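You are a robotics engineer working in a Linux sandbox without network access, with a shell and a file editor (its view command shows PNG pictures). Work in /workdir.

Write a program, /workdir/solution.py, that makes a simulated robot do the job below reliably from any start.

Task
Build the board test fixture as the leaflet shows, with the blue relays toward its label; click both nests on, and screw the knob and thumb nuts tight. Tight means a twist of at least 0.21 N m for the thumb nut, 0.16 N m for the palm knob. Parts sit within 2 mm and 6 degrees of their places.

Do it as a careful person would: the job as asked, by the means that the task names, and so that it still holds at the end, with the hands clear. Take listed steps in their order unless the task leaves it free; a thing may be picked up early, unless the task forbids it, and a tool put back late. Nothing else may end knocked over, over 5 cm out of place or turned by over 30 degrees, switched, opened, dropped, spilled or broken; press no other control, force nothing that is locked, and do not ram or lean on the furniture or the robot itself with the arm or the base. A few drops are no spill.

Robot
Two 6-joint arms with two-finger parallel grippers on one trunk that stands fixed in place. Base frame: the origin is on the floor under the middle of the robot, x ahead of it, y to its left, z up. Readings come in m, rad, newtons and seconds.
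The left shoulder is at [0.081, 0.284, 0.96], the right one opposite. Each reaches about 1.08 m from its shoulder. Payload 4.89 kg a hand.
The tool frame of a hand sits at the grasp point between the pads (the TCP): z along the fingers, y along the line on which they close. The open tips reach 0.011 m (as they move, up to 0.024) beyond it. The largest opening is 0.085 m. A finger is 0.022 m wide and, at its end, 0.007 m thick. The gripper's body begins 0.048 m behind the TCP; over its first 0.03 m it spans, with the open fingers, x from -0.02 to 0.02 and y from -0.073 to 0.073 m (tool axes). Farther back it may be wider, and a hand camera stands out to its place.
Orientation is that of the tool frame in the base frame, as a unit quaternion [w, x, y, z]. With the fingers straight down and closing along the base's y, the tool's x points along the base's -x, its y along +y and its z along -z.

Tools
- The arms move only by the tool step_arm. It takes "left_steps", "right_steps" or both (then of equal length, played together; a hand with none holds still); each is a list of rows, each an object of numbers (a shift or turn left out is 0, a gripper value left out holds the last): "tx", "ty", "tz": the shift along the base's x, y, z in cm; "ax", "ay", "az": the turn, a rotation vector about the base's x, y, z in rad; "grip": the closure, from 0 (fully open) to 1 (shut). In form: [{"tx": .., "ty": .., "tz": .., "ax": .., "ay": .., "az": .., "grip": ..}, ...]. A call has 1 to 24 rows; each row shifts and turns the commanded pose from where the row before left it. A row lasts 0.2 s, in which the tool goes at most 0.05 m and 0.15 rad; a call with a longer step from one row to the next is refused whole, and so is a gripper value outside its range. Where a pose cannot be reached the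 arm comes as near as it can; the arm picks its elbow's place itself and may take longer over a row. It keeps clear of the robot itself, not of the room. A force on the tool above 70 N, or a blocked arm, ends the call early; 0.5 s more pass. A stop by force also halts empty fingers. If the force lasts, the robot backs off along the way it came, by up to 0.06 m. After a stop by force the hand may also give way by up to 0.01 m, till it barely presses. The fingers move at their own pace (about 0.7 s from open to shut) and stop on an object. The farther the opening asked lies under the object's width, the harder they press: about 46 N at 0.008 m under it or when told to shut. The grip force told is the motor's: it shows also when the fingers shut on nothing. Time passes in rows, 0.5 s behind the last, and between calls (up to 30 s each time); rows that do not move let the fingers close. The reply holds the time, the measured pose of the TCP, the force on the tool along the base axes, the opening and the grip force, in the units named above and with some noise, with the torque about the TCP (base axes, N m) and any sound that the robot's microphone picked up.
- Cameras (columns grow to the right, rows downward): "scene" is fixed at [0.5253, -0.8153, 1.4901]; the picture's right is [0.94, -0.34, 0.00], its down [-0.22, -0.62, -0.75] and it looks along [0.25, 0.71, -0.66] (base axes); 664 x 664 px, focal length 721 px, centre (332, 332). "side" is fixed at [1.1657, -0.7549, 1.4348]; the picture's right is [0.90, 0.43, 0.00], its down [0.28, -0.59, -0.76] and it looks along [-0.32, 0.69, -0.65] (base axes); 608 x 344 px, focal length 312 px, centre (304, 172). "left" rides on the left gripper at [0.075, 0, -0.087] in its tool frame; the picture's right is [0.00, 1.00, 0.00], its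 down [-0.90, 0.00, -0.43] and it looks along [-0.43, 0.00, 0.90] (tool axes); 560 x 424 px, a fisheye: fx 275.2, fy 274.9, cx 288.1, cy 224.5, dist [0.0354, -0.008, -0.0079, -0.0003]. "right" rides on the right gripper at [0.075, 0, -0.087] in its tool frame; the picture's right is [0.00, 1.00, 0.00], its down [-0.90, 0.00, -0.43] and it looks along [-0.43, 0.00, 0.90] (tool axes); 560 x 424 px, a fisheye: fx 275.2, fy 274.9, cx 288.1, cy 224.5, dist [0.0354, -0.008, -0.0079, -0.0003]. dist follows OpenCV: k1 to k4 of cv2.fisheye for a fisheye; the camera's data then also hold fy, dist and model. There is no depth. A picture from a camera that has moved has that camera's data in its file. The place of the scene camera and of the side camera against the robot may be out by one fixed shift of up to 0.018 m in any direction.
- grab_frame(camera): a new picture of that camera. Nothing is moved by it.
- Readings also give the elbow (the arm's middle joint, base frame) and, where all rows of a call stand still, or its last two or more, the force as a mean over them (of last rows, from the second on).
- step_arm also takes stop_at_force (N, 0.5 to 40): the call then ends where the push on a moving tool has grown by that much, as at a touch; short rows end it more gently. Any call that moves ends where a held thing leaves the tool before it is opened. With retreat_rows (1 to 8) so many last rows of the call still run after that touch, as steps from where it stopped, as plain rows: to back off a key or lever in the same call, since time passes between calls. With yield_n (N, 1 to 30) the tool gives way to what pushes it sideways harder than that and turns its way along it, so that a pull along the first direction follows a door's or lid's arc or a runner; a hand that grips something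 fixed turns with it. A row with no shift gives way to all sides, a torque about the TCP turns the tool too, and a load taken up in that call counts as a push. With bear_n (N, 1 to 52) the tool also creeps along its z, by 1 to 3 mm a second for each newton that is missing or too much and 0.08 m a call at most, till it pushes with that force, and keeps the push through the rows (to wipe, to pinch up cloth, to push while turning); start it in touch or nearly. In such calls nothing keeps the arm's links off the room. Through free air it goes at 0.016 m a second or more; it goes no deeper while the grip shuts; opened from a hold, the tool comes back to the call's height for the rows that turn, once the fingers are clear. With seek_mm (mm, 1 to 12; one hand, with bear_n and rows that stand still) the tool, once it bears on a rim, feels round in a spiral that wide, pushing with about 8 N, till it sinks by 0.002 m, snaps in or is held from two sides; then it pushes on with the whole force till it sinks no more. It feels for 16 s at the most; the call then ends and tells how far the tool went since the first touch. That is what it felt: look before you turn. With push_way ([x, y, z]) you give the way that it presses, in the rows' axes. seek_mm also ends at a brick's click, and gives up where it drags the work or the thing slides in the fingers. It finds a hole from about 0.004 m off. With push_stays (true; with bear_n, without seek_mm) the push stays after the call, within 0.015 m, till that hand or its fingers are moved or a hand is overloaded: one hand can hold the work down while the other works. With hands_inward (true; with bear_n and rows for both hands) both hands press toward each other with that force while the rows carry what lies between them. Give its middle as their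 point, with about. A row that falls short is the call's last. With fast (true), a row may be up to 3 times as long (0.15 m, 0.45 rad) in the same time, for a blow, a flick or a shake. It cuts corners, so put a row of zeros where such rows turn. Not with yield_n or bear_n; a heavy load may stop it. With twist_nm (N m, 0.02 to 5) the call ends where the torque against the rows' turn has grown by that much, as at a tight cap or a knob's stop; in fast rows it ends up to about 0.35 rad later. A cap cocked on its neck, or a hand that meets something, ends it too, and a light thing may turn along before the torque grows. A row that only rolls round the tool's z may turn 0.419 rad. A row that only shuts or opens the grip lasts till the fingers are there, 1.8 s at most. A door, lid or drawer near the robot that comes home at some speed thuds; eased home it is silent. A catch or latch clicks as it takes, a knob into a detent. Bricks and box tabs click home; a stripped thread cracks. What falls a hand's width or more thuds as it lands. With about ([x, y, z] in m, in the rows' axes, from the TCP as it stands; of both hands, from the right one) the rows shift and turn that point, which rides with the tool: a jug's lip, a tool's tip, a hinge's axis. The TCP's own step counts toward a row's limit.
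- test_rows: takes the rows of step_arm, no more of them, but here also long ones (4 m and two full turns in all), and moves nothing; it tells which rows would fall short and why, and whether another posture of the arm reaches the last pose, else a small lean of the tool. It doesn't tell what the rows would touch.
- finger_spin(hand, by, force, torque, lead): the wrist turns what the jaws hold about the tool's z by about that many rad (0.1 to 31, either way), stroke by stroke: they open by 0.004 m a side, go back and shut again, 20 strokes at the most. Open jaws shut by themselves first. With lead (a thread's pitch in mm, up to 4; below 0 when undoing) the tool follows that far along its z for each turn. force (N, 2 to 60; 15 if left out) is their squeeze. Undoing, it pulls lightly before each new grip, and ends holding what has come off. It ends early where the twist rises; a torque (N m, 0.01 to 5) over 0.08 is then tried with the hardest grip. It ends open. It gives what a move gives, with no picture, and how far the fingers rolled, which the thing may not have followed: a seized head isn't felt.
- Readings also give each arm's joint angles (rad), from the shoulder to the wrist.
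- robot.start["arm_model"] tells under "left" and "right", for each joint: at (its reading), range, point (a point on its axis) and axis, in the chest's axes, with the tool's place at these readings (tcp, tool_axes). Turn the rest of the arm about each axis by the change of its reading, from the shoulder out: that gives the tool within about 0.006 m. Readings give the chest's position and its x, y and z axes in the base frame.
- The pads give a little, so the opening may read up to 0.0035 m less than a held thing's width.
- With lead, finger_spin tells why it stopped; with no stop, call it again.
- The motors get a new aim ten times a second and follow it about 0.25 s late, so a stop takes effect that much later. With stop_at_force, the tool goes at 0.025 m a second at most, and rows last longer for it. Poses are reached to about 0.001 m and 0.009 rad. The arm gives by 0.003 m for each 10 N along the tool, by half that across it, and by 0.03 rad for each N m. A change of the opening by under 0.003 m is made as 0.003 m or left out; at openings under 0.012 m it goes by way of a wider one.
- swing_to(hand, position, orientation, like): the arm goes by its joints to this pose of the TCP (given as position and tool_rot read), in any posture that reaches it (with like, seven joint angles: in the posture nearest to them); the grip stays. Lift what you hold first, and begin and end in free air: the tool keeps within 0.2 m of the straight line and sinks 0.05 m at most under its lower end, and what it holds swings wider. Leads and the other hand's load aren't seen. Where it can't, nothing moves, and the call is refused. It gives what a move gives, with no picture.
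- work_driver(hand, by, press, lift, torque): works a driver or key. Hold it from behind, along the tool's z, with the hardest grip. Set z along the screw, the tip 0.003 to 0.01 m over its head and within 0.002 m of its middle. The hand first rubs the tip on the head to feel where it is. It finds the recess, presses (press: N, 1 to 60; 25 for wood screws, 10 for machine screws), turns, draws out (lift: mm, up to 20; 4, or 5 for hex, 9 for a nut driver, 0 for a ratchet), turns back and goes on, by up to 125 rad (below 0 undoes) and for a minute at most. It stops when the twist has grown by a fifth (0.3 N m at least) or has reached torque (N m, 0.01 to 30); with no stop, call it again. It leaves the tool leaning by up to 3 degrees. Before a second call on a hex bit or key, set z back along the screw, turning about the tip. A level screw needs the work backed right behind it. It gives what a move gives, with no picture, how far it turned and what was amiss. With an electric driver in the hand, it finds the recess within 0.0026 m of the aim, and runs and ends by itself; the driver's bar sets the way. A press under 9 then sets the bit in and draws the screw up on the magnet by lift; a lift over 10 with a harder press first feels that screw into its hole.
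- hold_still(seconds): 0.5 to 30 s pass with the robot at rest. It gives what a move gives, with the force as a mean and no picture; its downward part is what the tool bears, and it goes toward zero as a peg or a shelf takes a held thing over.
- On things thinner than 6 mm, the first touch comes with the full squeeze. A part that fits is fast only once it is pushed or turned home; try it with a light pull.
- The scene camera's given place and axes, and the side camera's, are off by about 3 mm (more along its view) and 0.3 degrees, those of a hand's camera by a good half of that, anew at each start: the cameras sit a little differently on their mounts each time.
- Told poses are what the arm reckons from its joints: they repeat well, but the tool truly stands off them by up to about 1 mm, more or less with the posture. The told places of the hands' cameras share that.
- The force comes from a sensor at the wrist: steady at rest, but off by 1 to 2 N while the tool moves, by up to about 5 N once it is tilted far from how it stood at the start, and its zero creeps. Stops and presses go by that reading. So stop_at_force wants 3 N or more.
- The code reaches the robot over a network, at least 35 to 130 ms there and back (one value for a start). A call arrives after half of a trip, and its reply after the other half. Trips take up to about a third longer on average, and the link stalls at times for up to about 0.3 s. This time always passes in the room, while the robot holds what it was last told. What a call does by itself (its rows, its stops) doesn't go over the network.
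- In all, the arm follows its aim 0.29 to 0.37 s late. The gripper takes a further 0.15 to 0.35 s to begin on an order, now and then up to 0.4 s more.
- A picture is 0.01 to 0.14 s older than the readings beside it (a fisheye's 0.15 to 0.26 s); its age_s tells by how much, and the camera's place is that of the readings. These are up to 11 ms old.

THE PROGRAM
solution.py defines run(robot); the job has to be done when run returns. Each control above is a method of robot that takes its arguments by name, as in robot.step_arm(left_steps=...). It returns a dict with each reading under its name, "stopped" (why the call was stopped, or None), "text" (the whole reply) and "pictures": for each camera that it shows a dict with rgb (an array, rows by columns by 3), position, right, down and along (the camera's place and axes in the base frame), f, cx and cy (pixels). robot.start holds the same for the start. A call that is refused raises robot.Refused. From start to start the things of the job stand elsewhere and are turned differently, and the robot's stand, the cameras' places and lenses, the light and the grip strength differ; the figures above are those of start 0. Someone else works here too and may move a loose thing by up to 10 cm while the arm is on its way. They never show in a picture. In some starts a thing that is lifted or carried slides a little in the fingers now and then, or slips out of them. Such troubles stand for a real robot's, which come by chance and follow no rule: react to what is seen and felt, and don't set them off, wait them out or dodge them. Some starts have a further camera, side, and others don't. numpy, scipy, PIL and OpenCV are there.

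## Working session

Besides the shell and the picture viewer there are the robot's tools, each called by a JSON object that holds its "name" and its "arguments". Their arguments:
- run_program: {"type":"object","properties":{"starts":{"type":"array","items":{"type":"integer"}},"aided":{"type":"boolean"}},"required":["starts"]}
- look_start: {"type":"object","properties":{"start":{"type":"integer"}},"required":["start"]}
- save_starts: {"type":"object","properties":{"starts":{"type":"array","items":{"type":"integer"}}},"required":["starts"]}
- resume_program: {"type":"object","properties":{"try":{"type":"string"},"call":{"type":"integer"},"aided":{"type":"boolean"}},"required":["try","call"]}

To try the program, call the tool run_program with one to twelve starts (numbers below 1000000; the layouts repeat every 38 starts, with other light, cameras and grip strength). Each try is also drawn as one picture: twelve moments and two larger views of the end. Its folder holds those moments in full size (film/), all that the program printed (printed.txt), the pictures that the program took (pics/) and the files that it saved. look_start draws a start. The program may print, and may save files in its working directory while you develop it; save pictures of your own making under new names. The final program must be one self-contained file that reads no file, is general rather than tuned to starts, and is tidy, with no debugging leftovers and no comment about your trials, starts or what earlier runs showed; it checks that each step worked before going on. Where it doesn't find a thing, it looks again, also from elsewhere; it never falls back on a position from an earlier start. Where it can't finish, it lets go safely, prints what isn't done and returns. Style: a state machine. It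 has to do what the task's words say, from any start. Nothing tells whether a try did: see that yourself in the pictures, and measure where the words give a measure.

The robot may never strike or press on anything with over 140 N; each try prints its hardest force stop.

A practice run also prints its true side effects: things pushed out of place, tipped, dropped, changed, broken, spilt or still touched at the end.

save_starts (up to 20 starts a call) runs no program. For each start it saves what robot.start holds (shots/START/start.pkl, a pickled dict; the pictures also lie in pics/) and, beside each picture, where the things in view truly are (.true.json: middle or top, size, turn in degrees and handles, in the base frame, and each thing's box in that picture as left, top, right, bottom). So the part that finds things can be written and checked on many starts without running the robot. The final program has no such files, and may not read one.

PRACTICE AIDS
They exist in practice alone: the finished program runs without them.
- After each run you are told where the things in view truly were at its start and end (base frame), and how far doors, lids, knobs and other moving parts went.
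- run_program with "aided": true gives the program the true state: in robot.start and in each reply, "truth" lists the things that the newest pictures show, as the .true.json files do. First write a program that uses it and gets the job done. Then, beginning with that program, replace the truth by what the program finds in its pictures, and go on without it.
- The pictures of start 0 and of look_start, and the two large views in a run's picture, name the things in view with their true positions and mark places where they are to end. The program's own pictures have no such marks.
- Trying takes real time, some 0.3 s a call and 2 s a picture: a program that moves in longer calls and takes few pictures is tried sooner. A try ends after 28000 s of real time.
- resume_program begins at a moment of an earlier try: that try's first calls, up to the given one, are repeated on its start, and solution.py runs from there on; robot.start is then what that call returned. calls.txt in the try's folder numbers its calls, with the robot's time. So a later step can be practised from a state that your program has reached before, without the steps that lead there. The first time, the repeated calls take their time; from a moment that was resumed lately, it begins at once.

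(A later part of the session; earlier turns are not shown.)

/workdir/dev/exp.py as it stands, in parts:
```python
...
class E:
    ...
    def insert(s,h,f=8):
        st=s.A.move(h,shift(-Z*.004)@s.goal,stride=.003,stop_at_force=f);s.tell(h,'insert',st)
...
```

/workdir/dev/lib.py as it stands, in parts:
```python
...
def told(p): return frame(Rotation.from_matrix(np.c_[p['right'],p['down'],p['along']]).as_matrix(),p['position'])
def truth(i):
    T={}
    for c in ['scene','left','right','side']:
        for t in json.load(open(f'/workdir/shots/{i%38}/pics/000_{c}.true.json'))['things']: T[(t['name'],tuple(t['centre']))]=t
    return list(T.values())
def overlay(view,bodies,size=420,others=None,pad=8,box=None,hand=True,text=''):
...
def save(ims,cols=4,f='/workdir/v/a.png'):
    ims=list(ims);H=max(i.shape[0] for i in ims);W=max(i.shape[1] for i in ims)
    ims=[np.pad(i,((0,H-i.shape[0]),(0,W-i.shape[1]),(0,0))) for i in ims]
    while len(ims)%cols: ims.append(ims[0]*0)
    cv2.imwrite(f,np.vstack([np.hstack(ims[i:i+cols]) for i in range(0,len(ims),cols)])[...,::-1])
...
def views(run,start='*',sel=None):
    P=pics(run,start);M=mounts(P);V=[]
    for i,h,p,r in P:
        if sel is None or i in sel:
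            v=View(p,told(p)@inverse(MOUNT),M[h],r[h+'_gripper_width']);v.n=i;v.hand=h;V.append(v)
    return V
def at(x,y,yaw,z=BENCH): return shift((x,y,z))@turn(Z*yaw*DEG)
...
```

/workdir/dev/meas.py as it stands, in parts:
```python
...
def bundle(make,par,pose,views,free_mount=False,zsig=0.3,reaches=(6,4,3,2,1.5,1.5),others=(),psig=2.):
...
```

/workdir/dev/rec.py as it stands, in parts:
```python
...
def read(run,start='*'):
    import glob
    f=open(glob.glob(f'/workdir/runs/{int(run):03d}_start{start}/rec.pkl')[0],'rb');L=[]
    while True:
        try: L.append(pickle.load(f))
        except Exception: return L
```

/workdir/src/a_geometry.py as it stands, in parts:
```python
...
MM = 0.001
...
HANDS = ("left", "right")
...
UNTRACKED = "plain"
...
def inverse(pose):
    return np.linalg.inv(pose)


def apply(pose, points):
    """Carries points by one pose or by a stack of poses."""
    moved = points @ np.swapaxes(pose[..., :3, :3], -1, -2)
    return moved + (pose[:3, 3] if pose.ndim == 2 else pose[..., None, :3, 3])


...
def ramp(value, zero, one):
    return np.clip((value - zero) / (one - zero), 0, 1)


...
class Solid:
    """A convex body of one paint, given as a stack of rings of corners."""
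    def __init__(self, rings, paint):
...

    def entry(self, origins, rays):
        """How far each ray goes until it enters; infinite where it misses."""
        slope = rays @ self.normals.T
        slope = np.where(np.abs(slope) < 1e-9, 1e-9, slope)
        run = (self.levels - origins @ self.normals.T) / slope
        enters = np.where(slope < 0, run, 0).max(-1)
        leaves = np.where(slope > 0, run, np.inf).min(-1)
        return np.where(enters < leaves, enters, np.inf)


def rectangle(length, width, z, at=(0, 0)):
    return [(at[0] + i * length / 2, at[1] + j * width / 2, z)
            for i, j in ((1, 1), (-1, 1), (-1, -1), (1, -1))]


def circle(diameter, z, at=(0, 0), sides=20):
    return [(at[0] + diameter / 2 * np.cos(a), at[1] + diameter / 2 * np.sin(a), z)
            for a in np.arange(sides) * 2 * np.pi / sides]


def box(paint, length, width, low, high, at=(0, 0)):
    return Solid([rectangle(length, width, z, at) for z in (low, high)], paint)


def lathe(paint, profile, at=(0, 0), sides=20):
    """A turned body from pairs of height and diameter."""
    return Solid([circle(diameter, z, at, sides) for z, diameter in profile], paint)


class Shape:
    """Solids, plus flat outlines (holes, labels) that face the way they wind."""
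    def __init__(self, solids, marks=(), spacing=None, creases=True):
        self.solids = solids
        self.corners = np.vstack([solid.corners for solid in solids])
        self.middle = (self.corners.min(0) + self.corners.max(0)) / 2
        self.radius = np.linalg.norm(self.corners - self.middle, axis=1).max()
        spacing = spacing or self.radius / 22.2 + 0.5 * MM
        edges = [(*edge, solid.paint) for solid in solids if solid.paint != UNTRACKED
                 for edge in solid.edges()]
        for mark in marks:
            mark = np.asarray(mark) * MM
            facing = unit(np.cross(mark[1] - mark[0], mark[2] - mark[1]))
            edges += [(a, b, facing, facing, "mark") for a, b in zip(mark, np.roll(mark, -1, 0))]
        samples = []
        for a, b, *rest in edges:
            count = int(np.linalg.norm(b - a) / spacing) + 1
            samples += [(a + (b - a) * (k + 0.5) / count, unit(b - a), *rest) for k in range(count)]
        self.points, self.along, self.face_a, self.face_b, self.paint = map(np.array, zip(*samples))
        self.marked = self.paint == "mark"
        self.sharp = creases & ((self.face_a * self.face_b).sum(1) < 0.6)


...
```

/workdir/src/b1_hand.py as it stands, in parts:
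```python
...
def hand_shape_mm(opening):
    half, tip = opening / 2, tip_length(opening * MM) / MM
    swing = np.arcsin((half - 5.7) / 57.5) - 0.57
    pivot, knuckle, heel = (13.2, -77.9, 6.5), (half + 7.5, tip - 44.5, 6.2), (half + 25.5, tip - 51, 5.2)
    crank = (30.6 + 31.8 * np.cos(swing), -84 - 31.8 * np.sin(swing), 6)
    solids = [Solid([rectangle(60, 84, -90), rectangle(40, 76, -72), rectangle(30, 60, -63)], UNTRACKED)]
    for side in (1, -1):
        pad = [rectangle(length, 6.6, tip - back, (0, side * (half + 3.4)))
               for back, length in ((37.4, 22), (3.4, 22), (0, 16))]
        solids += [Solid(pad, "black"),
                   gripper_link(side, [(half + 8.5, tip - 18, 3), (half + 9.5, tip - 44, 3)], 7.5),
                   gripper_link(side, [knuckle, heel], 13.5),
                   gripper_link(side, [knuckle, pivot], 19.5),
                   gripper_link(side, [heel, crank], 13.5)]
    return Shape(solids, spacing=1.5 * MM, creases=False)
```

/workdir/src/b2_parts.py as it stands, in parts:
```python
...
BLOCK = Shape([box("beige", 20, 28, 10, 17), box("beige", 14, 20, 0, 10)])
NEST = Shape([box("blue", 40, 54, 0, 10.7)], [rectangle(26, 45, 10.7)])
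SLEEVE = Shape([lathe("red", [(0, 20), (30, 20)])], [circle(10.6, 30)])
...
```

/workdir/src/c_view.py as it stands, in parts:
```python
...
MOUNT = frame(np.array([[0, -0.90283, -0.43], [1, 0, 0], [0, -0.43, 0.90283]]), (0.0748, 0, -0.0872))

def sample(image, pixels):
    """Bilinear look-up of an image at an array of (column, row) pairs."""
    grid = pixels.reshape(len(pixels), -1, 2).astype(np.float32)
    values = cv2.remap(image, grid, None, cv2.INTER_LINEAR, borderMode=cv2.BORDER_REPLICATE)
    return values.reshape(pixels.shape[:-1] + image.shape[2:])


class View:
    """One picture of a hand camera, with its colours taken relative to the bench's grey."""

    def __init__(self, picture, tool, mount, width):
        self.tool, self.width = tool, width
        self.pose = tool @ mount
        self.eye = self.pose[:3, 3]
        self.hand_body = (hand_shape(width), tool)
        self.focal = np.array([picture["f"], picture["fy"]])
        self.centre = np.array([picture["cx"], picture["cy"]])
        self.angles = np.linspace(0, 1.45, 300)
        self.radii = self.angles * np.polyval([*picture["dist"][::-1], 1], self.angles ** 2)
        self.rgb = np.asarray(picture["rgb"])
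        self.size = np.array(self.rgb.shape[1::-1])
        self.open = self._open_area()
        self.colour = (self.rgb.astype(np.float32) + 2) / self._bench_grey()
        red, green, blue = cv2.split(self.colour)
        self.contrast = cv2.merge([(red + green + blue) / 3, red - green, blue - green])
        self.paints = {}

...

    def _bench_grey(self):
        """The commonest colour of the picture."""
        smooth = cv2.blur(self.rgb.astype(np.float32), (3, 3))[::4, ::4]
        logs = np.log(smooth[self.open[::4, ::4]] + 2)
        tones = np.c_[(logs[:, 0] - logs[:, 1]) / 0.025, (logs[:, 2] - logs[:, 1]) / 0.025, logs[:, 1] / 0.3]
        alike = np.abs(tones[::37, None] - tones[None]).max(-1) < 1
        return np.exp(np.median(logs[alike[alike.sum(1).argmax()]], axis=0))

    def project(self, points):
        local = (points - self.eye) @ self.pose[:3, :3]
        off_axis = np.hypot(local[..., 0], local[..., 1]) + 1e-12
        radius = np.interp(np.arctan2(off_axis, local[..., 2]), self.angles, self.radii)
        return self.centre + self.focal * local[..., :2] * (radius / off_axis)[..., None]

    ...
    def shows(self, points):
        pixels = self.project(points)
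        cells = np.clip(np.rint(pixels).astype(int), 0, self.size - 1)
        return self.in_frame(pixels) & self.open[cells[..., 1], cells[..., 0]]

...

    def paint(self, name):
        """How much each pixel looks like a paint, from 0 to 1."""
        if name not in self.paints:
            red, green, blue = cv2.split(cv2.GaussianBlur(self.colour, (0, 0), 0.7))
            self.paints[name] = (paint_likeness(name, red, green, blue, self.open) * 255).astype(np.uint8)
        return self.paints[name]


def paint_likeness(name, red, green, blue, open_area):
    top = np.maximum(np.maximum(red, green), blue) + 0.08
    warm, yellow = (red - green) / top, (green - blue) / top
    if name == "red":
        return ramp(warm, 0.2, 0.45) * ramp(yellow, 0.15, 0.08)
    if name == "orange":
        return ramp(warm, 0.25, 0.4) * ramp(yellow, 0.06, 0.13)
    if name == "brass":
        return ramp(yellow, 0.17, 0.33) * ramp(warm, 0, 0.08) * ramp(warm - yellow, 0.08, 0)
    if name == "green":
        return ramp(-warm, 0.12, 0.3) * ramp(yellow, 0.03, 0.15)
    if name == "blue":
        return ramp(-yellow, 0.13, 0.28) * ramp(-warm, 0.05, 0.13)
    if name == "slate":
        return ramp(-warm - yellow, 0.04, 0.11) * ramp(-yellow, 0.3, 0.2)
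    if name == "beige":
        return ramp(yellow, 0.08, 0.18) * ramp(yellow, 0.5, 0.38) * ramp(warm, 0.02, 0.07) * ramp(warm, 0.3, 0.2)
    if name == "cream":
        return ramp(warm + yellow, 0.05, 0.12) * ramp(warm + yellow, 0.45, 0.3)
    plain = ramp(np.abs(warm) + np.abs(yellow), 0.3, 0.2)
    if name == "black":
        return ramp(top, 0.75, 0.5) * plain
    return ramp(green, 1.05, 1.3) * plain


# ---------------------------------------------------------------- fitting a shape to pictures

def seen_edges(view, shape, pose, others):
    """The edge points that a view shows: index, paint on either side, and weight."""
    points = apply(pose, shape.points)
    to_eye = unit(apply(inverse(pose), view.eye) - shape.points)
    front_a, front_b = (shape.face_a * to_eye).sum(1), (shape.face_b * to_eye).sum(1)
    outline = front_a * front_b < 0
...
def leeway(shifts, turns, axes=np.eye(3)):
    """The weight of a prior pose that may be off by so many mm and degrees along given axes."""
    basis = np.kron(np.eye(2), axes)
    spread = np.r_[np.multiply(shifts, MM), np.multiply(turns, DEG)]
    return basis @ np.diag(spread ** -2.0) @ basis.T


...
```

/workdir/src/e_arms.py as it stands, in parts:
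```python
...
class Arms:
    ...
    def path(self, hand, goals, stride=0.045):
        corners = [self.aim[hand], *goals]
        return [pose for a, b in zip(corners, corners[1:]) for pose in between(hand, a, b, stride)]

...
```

View /workdir/v/a.png

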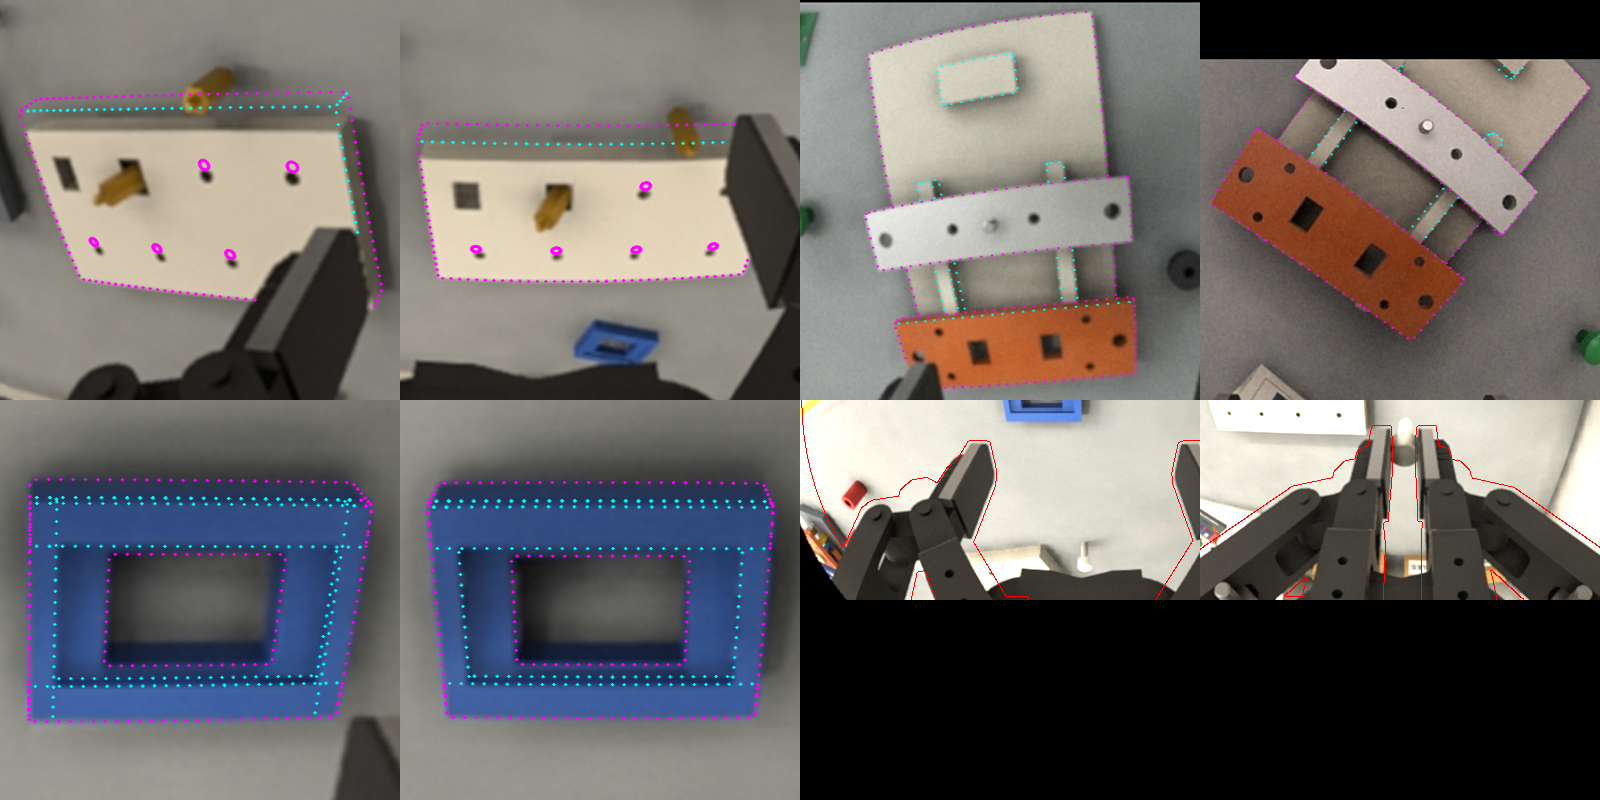

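```bash
cd /workdir && python3 - <<'E'
s=open('src/b1_hand.py').read()
s=s.replace("Solid([rectangle(60, 84, -90), rectangle(40, 76, -72), rectangle(30, 60, -63)], UNTRACKED)","Solid([rectangle(70, 84, -90), rectangle(42, 76, -55), rectangle(30, 60, -51)], UNTRACKED)")
open('src/b1_hand.py','w').write(s)

s=open('src/a_geometry.py').read()
s=s.replace('''    def entry(self, origins, rays):''','''    def contains(self, points):
        return (points @ self.normals.T < self.levels).all(-1)

    def entry(self, origins, rays):''')
s=s.replace('''        self.solids = solids
        self.corners = np.vstack([solid.corners for solid in solids])''','''        self.solids, self.marks = solids, marks
        self.corners = np.vstack([solid.corners for solid in solids])''')
s=s.replace('''        self.points, self.along, self.face_a, self.face_b, self.paint = map(np.array, zip(*samples))
        self.marked = self.paint == "mark"
        self.sharp = creases & ((self.face_a * self.face_b).sum(1) < 0.6)
''','''        columns = list(map(np.array, zip(*samples)))
        real = ~self._seams(*columns)
        self.points, self.along, self.face_a, self.face_b, self.paint = (column[real] for column in columns)
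        self.marked = self.paint == "mark"
        self.sharp = creases & ((self.face_a * self.face_b).sum(1) < 0.6)

    def _seams(self, points, along, face_a, face_b, paint):
        """The edge points at which a solid goes on flush into another of its paint."""
        filled = 0
        for a, b in itertools.product((0.04 * MM, -0.04 * MM), repeat=2):
            beside = points + a * face_a + b * face_b
            filled += np.any([solid.contains(beside) & (paint == solid.paint) for solid in self.solids], 0)
        return (np.abs((face_a * face_b).sum(1)) < 0.1) & (filled % 2 == 0)


def joined(bodies):
    """One shape made of several (shape, pose)."""
    return Shape([Solid(apply(pose, solid.rings) / MM, solid.paint) for shape, pose in bodies for solid in shape.solids],
                 [apply(pose, np.multiply(mark, MM)) / MM for shape, pose in bodies for mark in shape.marks])


def top_surface(bodies, spots):
    """Height and paint of the highest solid over each (x, y); minus infinity where there is none."""
    height, paint = np.full(len(spots), -np.inf), np.full(len(spots), "", "U8")
    for shape, pose in bodies:
        for solid in shape.solids:
            corners = apply(pose, solid.corners)[:, :2]
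            near = np.flatnonzero(((spots >= corners.min(0)) & (spots <= corners.max(0))).all(1))
            top = 2 - solid.entry(apply(inverse(pose), np.c_[spots[near], np.full(len(near), 2)]), -pose[2, :3])
            higher = top > height[near]
            height[near[higher]], paint[near[higher]] = top[higher], solid.paint
    return height, paint
''')
s=s.replace('''def lathe(''','''def hollow_box(paint, length, width, low, high, hole_length, hole_width):
    ends = [box(paint, (length - hole_length) / 2, hole_width, low, high, (side * (length + hole_length) / 4, 0))
            for side in (1, -1)]
    return ends + [box(paint, length, (width - hole_width) / 2, low, high, (0, side * (width + hole_width) / 4))
                   for side in (1, -1)]


def lathe(''')
open('src/a_geometry.py','w').write(s)

s=open('src/b2_parts.py').read()
s=s.replace('''NEST = Shape([box("blue", 40, 54, 0, 10.7)], [rectangle(26, 45, 10.7)])''','''NEST = Shape(hollow_box("blue", 40, 54, 0, 8, 20.7, 28.8) + hollow_box("blue", 40, 54, 8, 10.7, 25.7, 45.7))''')
s+='''
RACK = Shape([box("cream", 200, 100, 0, 20)],
             [*(circle(7, 20, (x, 25)) for x in (-75, -25, 25, 75)), *(circle(7, 20, (x, -25)) for x in (-75, -25)),
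              *(rectangle(14.5, 20.5, 20, (x, -25)) for x in (25, 75))])
TRAY = Shape([box("cream", 150, 252, 0, 5.5, (0, -94)), box("cream", 48, 24, 5.5, 16, (0, -181.5)),
              *(box("cream", 10, 154, 5.5, 20, (x, -45)) for x in (42, -42))])
LEAFLET = Shape([Solid([rectangle(420, 180, 0, (0, 90)), rectangle(420, 6, 258, (0, 152))], "print")])
'''
open('src/b2_parts.py','w').write(s)

s=open('src/c_view.py').read()
s=s.replace('''def sample(''','''# For each paint: hue and its tolerance in degrees, the chroma at which it fades in and out, the least brightness.
PAINTS = {"red": (2, 13, (0.22, 0.4, 2, 3), 0), "orange": (28, 14, (0.17, 0.33, 2, 3), 0),
          "brass": (64, 17, (0.19, 0.32, 2, 3), 0), "beige": (65, 22, (0.11, 0.16, 0.27, 0.33), 0.75),
          "cream": (65, 40, (0.03, 0.055, 0.14, 0.2), 0.6), "green": (145, 40, (0.12, 0.26, 2, 3), 0),
          "blue": (244, 28, (0.15, 0.28, 2, 3), 0), "slate": (230, 45, (0.025, 0.05, 0.16, 0.24), 0),
          "metal": (0, 360, (-2, -1, 0.05, 0.08), 0.7)}


def sample(''')
s=s.replace("def __init__(self, picture, tool, mount, width):","def __init__(self, picture, tool, mount, width, cast=None):")
s=s.replace('''        self.colour = (self.rgb.astype(np.float32) + 2) / self._bench_grey()
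        red, green, blue = cv2.split(self.colour)
        self.contrast = cv2.merge([(red + green + blue) / 3, red - green, blue - green])
''','''        patches = cv2.resize(self.rgb.astype(np.float32) + 2, tuple(self.size // 4), interpolation=cv2.INTER_AREA)
        usable = cv2.resize(self.open * 1.0, tuple(self.size // 4), interpolation=cv2.INTER_AREA) > 0.99
        self.cast = commonest_cast(patches[usable]) if cast is None else cast
        light = cv2.resize(bench_light(patches / self.cast, usable), tuple(self.size))
        red, green, blue = cv2.split(((self.rgb + 2.0) / self.cast / light[..., None]).astype(np.float32))
        self.contrast = cv2.merge([(red + green + blue) / 3, red - green, green - blue])
        grey, warm, yellow = cv2.split(cv2.GaussianBlur(self.contrast, (0, 0), 0.8))
        self.brightness = grey + np.maximum(np.maximum(2 * warm + yellow, yellow - warm), -warm - 2 * yellow) / 3
        self.chroma, self.hue = cv2.cartToPolar(warm, yellow, angleInDegrees=True)
        self.chroma /= self.brightness + 0.08
''')
a=s.index("    def _bench_grey(self):");b=s.index("    def project(")
s=s[:a]+s[b:]
a=s.index("    def paint(self, name):");b=s.index("# ---------------------------------------------------------------- fitting")
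s=s[:a]+'''    def paint(self, name):
        """How much each pixel looks like a paint, from 0 to 255."""
        if name not in self.paints:
            self.paints[name] = (self._likeness(name) * 255).astype(np.uint8)
        return self.paints[name]

    def _likeness(self, name):
        if name == "black":
            return ramp(self.brightness, 0.72, 0.52) * ramp(self.chroma, 0.17, 0.11)
        if name == "white":
            return ramp(self.brightness + 3 * self.chroma, 1.2, 1.45) * ramp(self.chroma, 0.14, 0.1)
        if name == "edge":
            return ramp(cv2.morphologyEx(self.brightness, cv2.MORPH_GRADIENT, np.ones((5, 5))), 0.06, 0.25)
        if name == "print":
            lines = cv2.morphologyEx(self.brightness, cv2.MORPH_BLACKHAT, np.ones((7, 7)))
            return ramp(cv2.GaussianBlur(ramp(lines, 0.1, 0.25) * self.open, (0, 0), 7), 0.02, 0.1)
        hue, tolerance, chroma, least = PAINTS[name]
        return (ramp(np.abs((self.hue - hue + 180) % 360 - 180), 1.3 * tolerance, 0.7 * tolerance)
                * np.interp(self.chroma, chroma, (0, 1, 1, 0)) * ramp(self.brightness, least - 0.15, least + 0.1))


def commonest_cast(colours):
    """The commonest colour, scaled to a green of one."""
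    logs = np.log(colours)
    tones = np.c_[(logs[:, ::2] - logs[:, 1:2]) / 0.02, logs[:, 1] / 0.4]
    alike = np.abs(tones[::97, None] - tones[None]).max(-1) < 1
    return np.median((colours / colours[:, 1:2])[alike[alike.sum(1).argmax()]], axis=0)


def bench_light(colours, usable):
    """How bright the bench is, or would be, at each place of a picture."""
    grey = colours.mean(-1)
    neutral = usable * (ramp(np.ptp(colours, axis=-1) / grey, 0.05, 0.02) + 1e-3)
    counts, levels = np.histogram(np.log(grey), 40, (np.log(45), np.log(215)), weights=neutral)
    usual = np.exp(levels[np.convolve(counts, np.hanning(9), "same").argmax()] + 0.02)
    weight = neutral * ramp(np.abs(np.log(grey / usual)), 0.4, 0.25)
    return (cv2.GaussianBlur(weight * grey, (0, 0), 8) + 0.03 * usual) / (cv2.GaussianBlur(weight, (0, 0), 8) + 0.03)


'''+s[b:]
open('src/c_view.py','w').write(s)
s=open('dev/lib.py').read()
s=s.replace("""    for i,h,p,r in P:
        if sel is None or i in sel:
            v=View(p,told(p)@inverse(MOUNT),M[h],r[h+'_gripper_width'])""","""    C={h:np.median([View(p,told(p)@inverse(MOUNT),MOUNT,r[h+'_gripper_width']).cast for i,g,p,r in [x for x in P if x[1]==h][:8]]or[np.ones(3)],0) for h in HANDS}
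    for i,h,p,r in P:
        if sel is None or i in sel:
            v=View(p,told(p)@inverse(MOUNT),M[h],r[h+'_gripper_width'],C[h])""")
open('dev/lib.py','w').write(s)
E
python3 - <<'E'
import sys;sys.path.insert(0,'/workdir/dev')
from meas import *
import inspect
def df(f): return {k:v.default for k,v in inspect.signature(f).parameters.items()}
def rack(l=200,w=100,h=20): return Shape([box('cream',l,w,h-.1,h)],[circle(7,h,(i*50,j*25)) for i in(-1.5,-.5,.5,1.5) for j in(1,-1) if not(i>0 and j<0)])
t=time.time();V=views(5,17);print(time.time()-t)
s,p,_=bundle(rack,df(rack),at(.61,.196,-90),[V[i] for i in(8,9,10,11,2)],reaches=(6,4,3,2,1.5),psig=6)
C={'red':(255,0,0),'orange':(255,128,0),'brass':(200,200,0),'beige':(255,0,255),'cream':(110,90,60),'green':(0,255,0),'blue':(0,0,255),'slate':(0,110,110),'black':(140,0,140),'white':(130,130,130)}
ims=[];W=views(5,23)
for v in (V[2],V[5],W[5]):
    im=(v.rgb).copy();e=cv2.Canny(v.open.astype(np.uint8)*255,10,20)>0;im[e]=(255,0,0)
    ims+=[im,(sum(v.paint(n)[...,None]/255*c for n,c in C.items())*v.open[...,None]).clip(0,255).astype(np.uint8),np.dstack([v.paint('print'),v.paint('edge'),v.paint('metal')//2])]
save(ims,3)
E
```

```text
2.7886950969696045
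rack mad 0.21 pose [614.64 196.1  740.  ] [  0.04  -0.05 -90.05] {'l': 205.05, 'w': 102.75, 'h': 12.89} 
```

View /workdir/v/a.png

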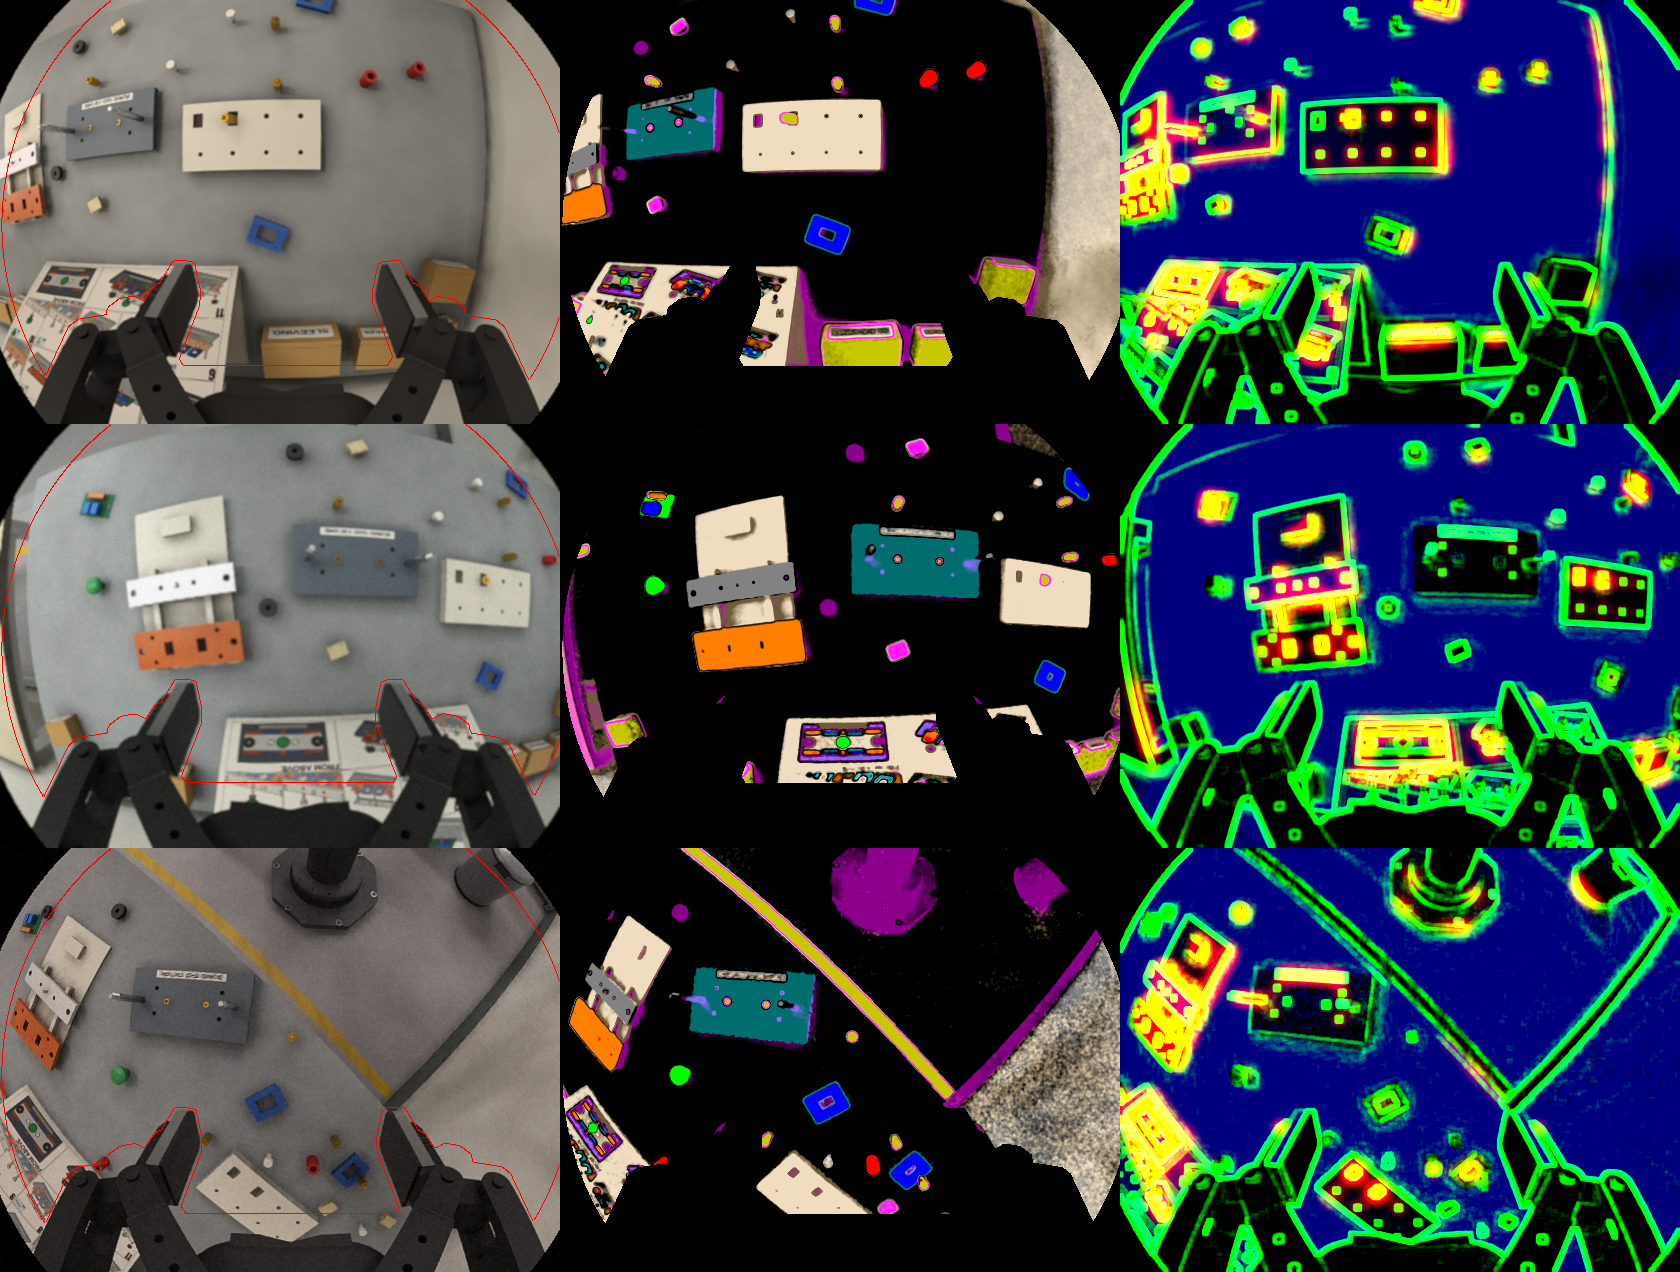

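```bash
cd /workdir && python3 - <<'E'
s=open('src/b1_hand.py').read()
s=s.replace("rectangle(42, 76, -55), rectangle(30, 60, -51)","rectangle(40, 66, -57), rectangle(30, 46, -52)")
open('src/b1_hand.py','w').write(s)
s=open('src/c_view.py').read()
a=s.index('''            lines = cv2.morph''');b=s.index("        hue, tolerance")
s=s[:a]+'''            busy, papery = (cv2.blur(self.paint(cue) * self.open, (31, 31)) / 255 for cue in ("edge", "cream"))
            marked = ramp(8 * self.chroma + np.abs(self.brightness - 1), 0.3, 0.5)
            return marked * ramp(busy, 0.1, 0.3) * ramp(papery, 0.1, 0.25)
'''+s[b:]
s=s.replace('''"metal": (0, 360, (-2, -1, 0.05, 0.08), 0.7)}''','''"metal": (0, 360, (-2, -1, 0.05, 0.08), 0.7), "card": (50, 14, (0.2, 0.3, 2, 3), 0)}''')
open('src/c_view.py','w').write(s)
E
python3 - <<'E'
import sys;sys.path.insert(0,'/workdir/dev')
from meas import *
import inspect
def df(f): return {k:v.default for k,v in inspect.signature(f).parameters.items()}
def rack(l=200,w=100,h=18,px=50,py=25,hd=7): return Shape([box('cream',l,w,h-.1,h)],[circle(hd,h,(i*px,j*py)) for i in(-1.5,-.5,.5,1.5) for j in(1,-1) if not(i>0 and j<0)])
for st,x,y in((17,.61,.196),(2,.748,.222)):
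    V=views(5,st)
    s,p,_=bundle(rack,df(rack),at(x,y,-90),[v for v in V if v.shows(np.array([x,y,.75]))],reaches=(6,4,3,2,1.5),psig=6)
E
```

```text
rack mad 0.13 pose [611.64 195.09 740.  ] [  0.1    0.04 -90.16] {'l': 200.67, 'w': 100.76, 'h': 17.52, 'px': 48.02, 'py': 26.0, 'hd': 5.77} 
rack mad 0.27 pose [754.13 219.46 740.  ] [  0.22  -0.23 -90.35] {'l': 200.13, 'w': 100.54, 'h': 20.04, 'px': 49.92, 'py': 24.01, 'hd': 0.76} 
```

```bash
cd /workdir && python3 - <<'E'
import sys;sys.path.insert(0,'/workdir/dev')
from meas import *
import inspect
def df(f): return {k:v.default for k,v in inspect.signature(f).parameters.items()}
def base(lo=0,h=16.5,ph=85,top=103,sh=19.5,td=6,ly=-41,ll=110,lw=11):
    S=[box('slate',190,100,lo,h),box('white',ll,lw,h,h+.2,(0,ly))]
    for k in(1,-1): S+=[lathe('metal',[(h,10),(ph-1,10),(ph,8.4)],(k*74,0)),lathe('metal',[(ph,td),(top,td)],(k*74,0)),lathe('brass',[(h,8),(sh,8)],(k*31,0))]
    return Shape(S,[circle(6.5,h,(i*52,j*19)) for i in(1,-1) for j in(1,-1)])
ims=[]
for st in (17,2,23,10,14):
    V=views(5,st);t=truth(st)[0]
    for h in ('right',):
        W=[v for v in V if v.shows(np.array(t['centre'])) and v.hand==h]
        s,p,_=bundle(base,df(base),at(*t['centre'][:2],t['yaw']),W,reaches=(3,2,1.5),psig=3,zsig=.05)
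V=views(6,sel=[17,19,24,41,47,64,134,136,141]);print([v.n for v in V])
for v in V[-1:]+V[3:5]:
    p=fit(BASE,at(.787,-.049,-16),[v],leeway((3,3,3),(.1,.1,1)));print(p[:3,3]);
    for x in(74,-74):
        c=v.project(apply(p,np.array([x,0,90])*MM));ims.append(overlay(v,[(BASE,p)],300,box=(*(c-35),*(c+35))))
save(ims,6)
E
```

```text
base mad 0.30 pose [576.22 -51.17 740.  ] [  0.07  -0.15 -90.12] {'lo': 2.79, 'h': 16.81, 'ph': 84.67, 'top': 103.43, 'sh': 18.58, 'td': 5.98, 'ly': -40.92, 'll': 110.76, 'lw': 12.35} 
base mad 0.21 pose [758.85 -72.69 740.  ] [  -0.03    0.01 -109.08] {'lo': 3.3, 'h': 17.2, 'ph': 84.66, 'top': 103.07, 'sh': 18.47, 'td': 6.63, 'ly': -40.97, 'll': 110.02, 'lw': 11.4} 
base mad 0.21 pose [ 599.53 -299.87  740.  ] [ -0.03  -0.06 -97.48] {'lo': 3.55, 'h': 17.43, 'ph': 85.44, 'top': 102.43, 'sh': 18.08, 'td': 6.75, 'ly': -40.94, 'll': 110.29, 'lw': 11.52} 
base mad 0.30 pose [543.52  -3.11 740.  ] [-0.04 -0.1  47.69] {'lo': 0.54, 'h': 16.56, 'ph': 85.67, 'top': 101.9, 'sh': 18.5, 'td': 7.48, 'ly': -41.21, 'll': 110.94, 'lw': 12.48} 
base mad 0.27 pose [633.04 -99.63 740.  ] [  -0.24   -0.2  -171.53] {'lo': 2.8, 'h': 16.54, 'ph': 85.49, 'top': 102.71, 'sh': 18.56, 'td': 6.6, 'ly': -41.21, 'll': 110.91, 'lw': 12.43} 
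[17, 19, 24, 41, 64, 134, 136, 141]
[ 0.79 -0.05  0.74]
[ 0.79 -0.05  0.74]
[ 0.79 -0.05  0.74]
```

View /workdir/v/a.png

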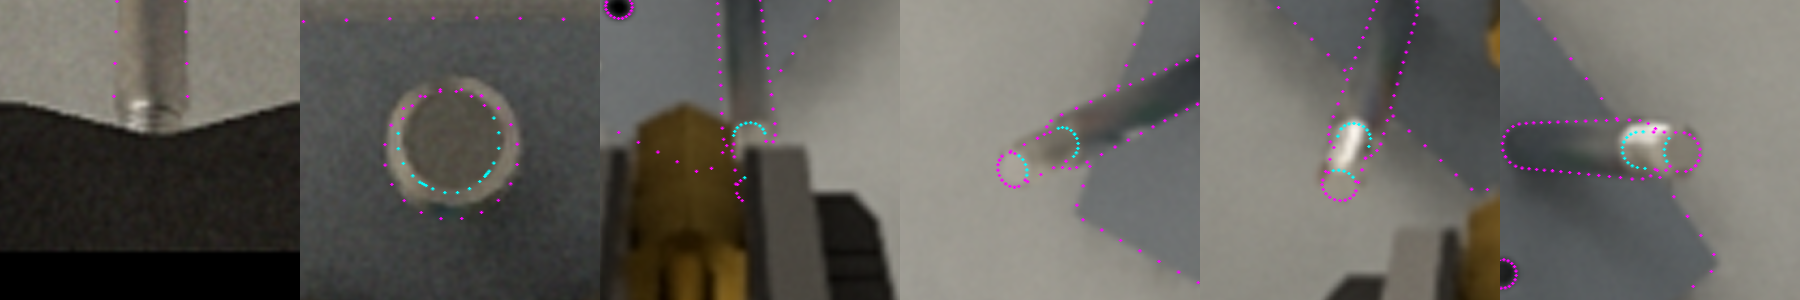

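```bash
cd /workdir && ls && wc src/*.py dev/*.py
```

```text
dev
pics
runs
shots
solution.py
src
start0
v
  208  1072  8483 src/a_geometry.py
   40   248  1772 src/b1_hand.py
   41   376  2705 src/b2_parts.py
  229  1556 12555 src/c_view.py
  127   664  5826 src/e_arms.py
   11   111  1008 dev/calls.py
   12    29   565 dev/camq.py
   25    75  1372 dev/ex.py
   60   167  3898 dev/exp.py
   27    87  1459 dev/gt.py
   53   183  2984 dev/lib.py
   13    42   660 dev/m.py
   30    87  2168 dev/meas.py
   25    93  1935 dev/meas1.py
   36   114  3268 dev/meas2.py
   34    90  2003 dev/meas3.py
   22    66  1465 dev/meas4.py
   14    35   689 dev/mont.py
   30    84  1771 dev/reach.py
   14    37   630 dev/rec.py
   14    78   880 dev/stats.py
 1065  5294 58096 total
```

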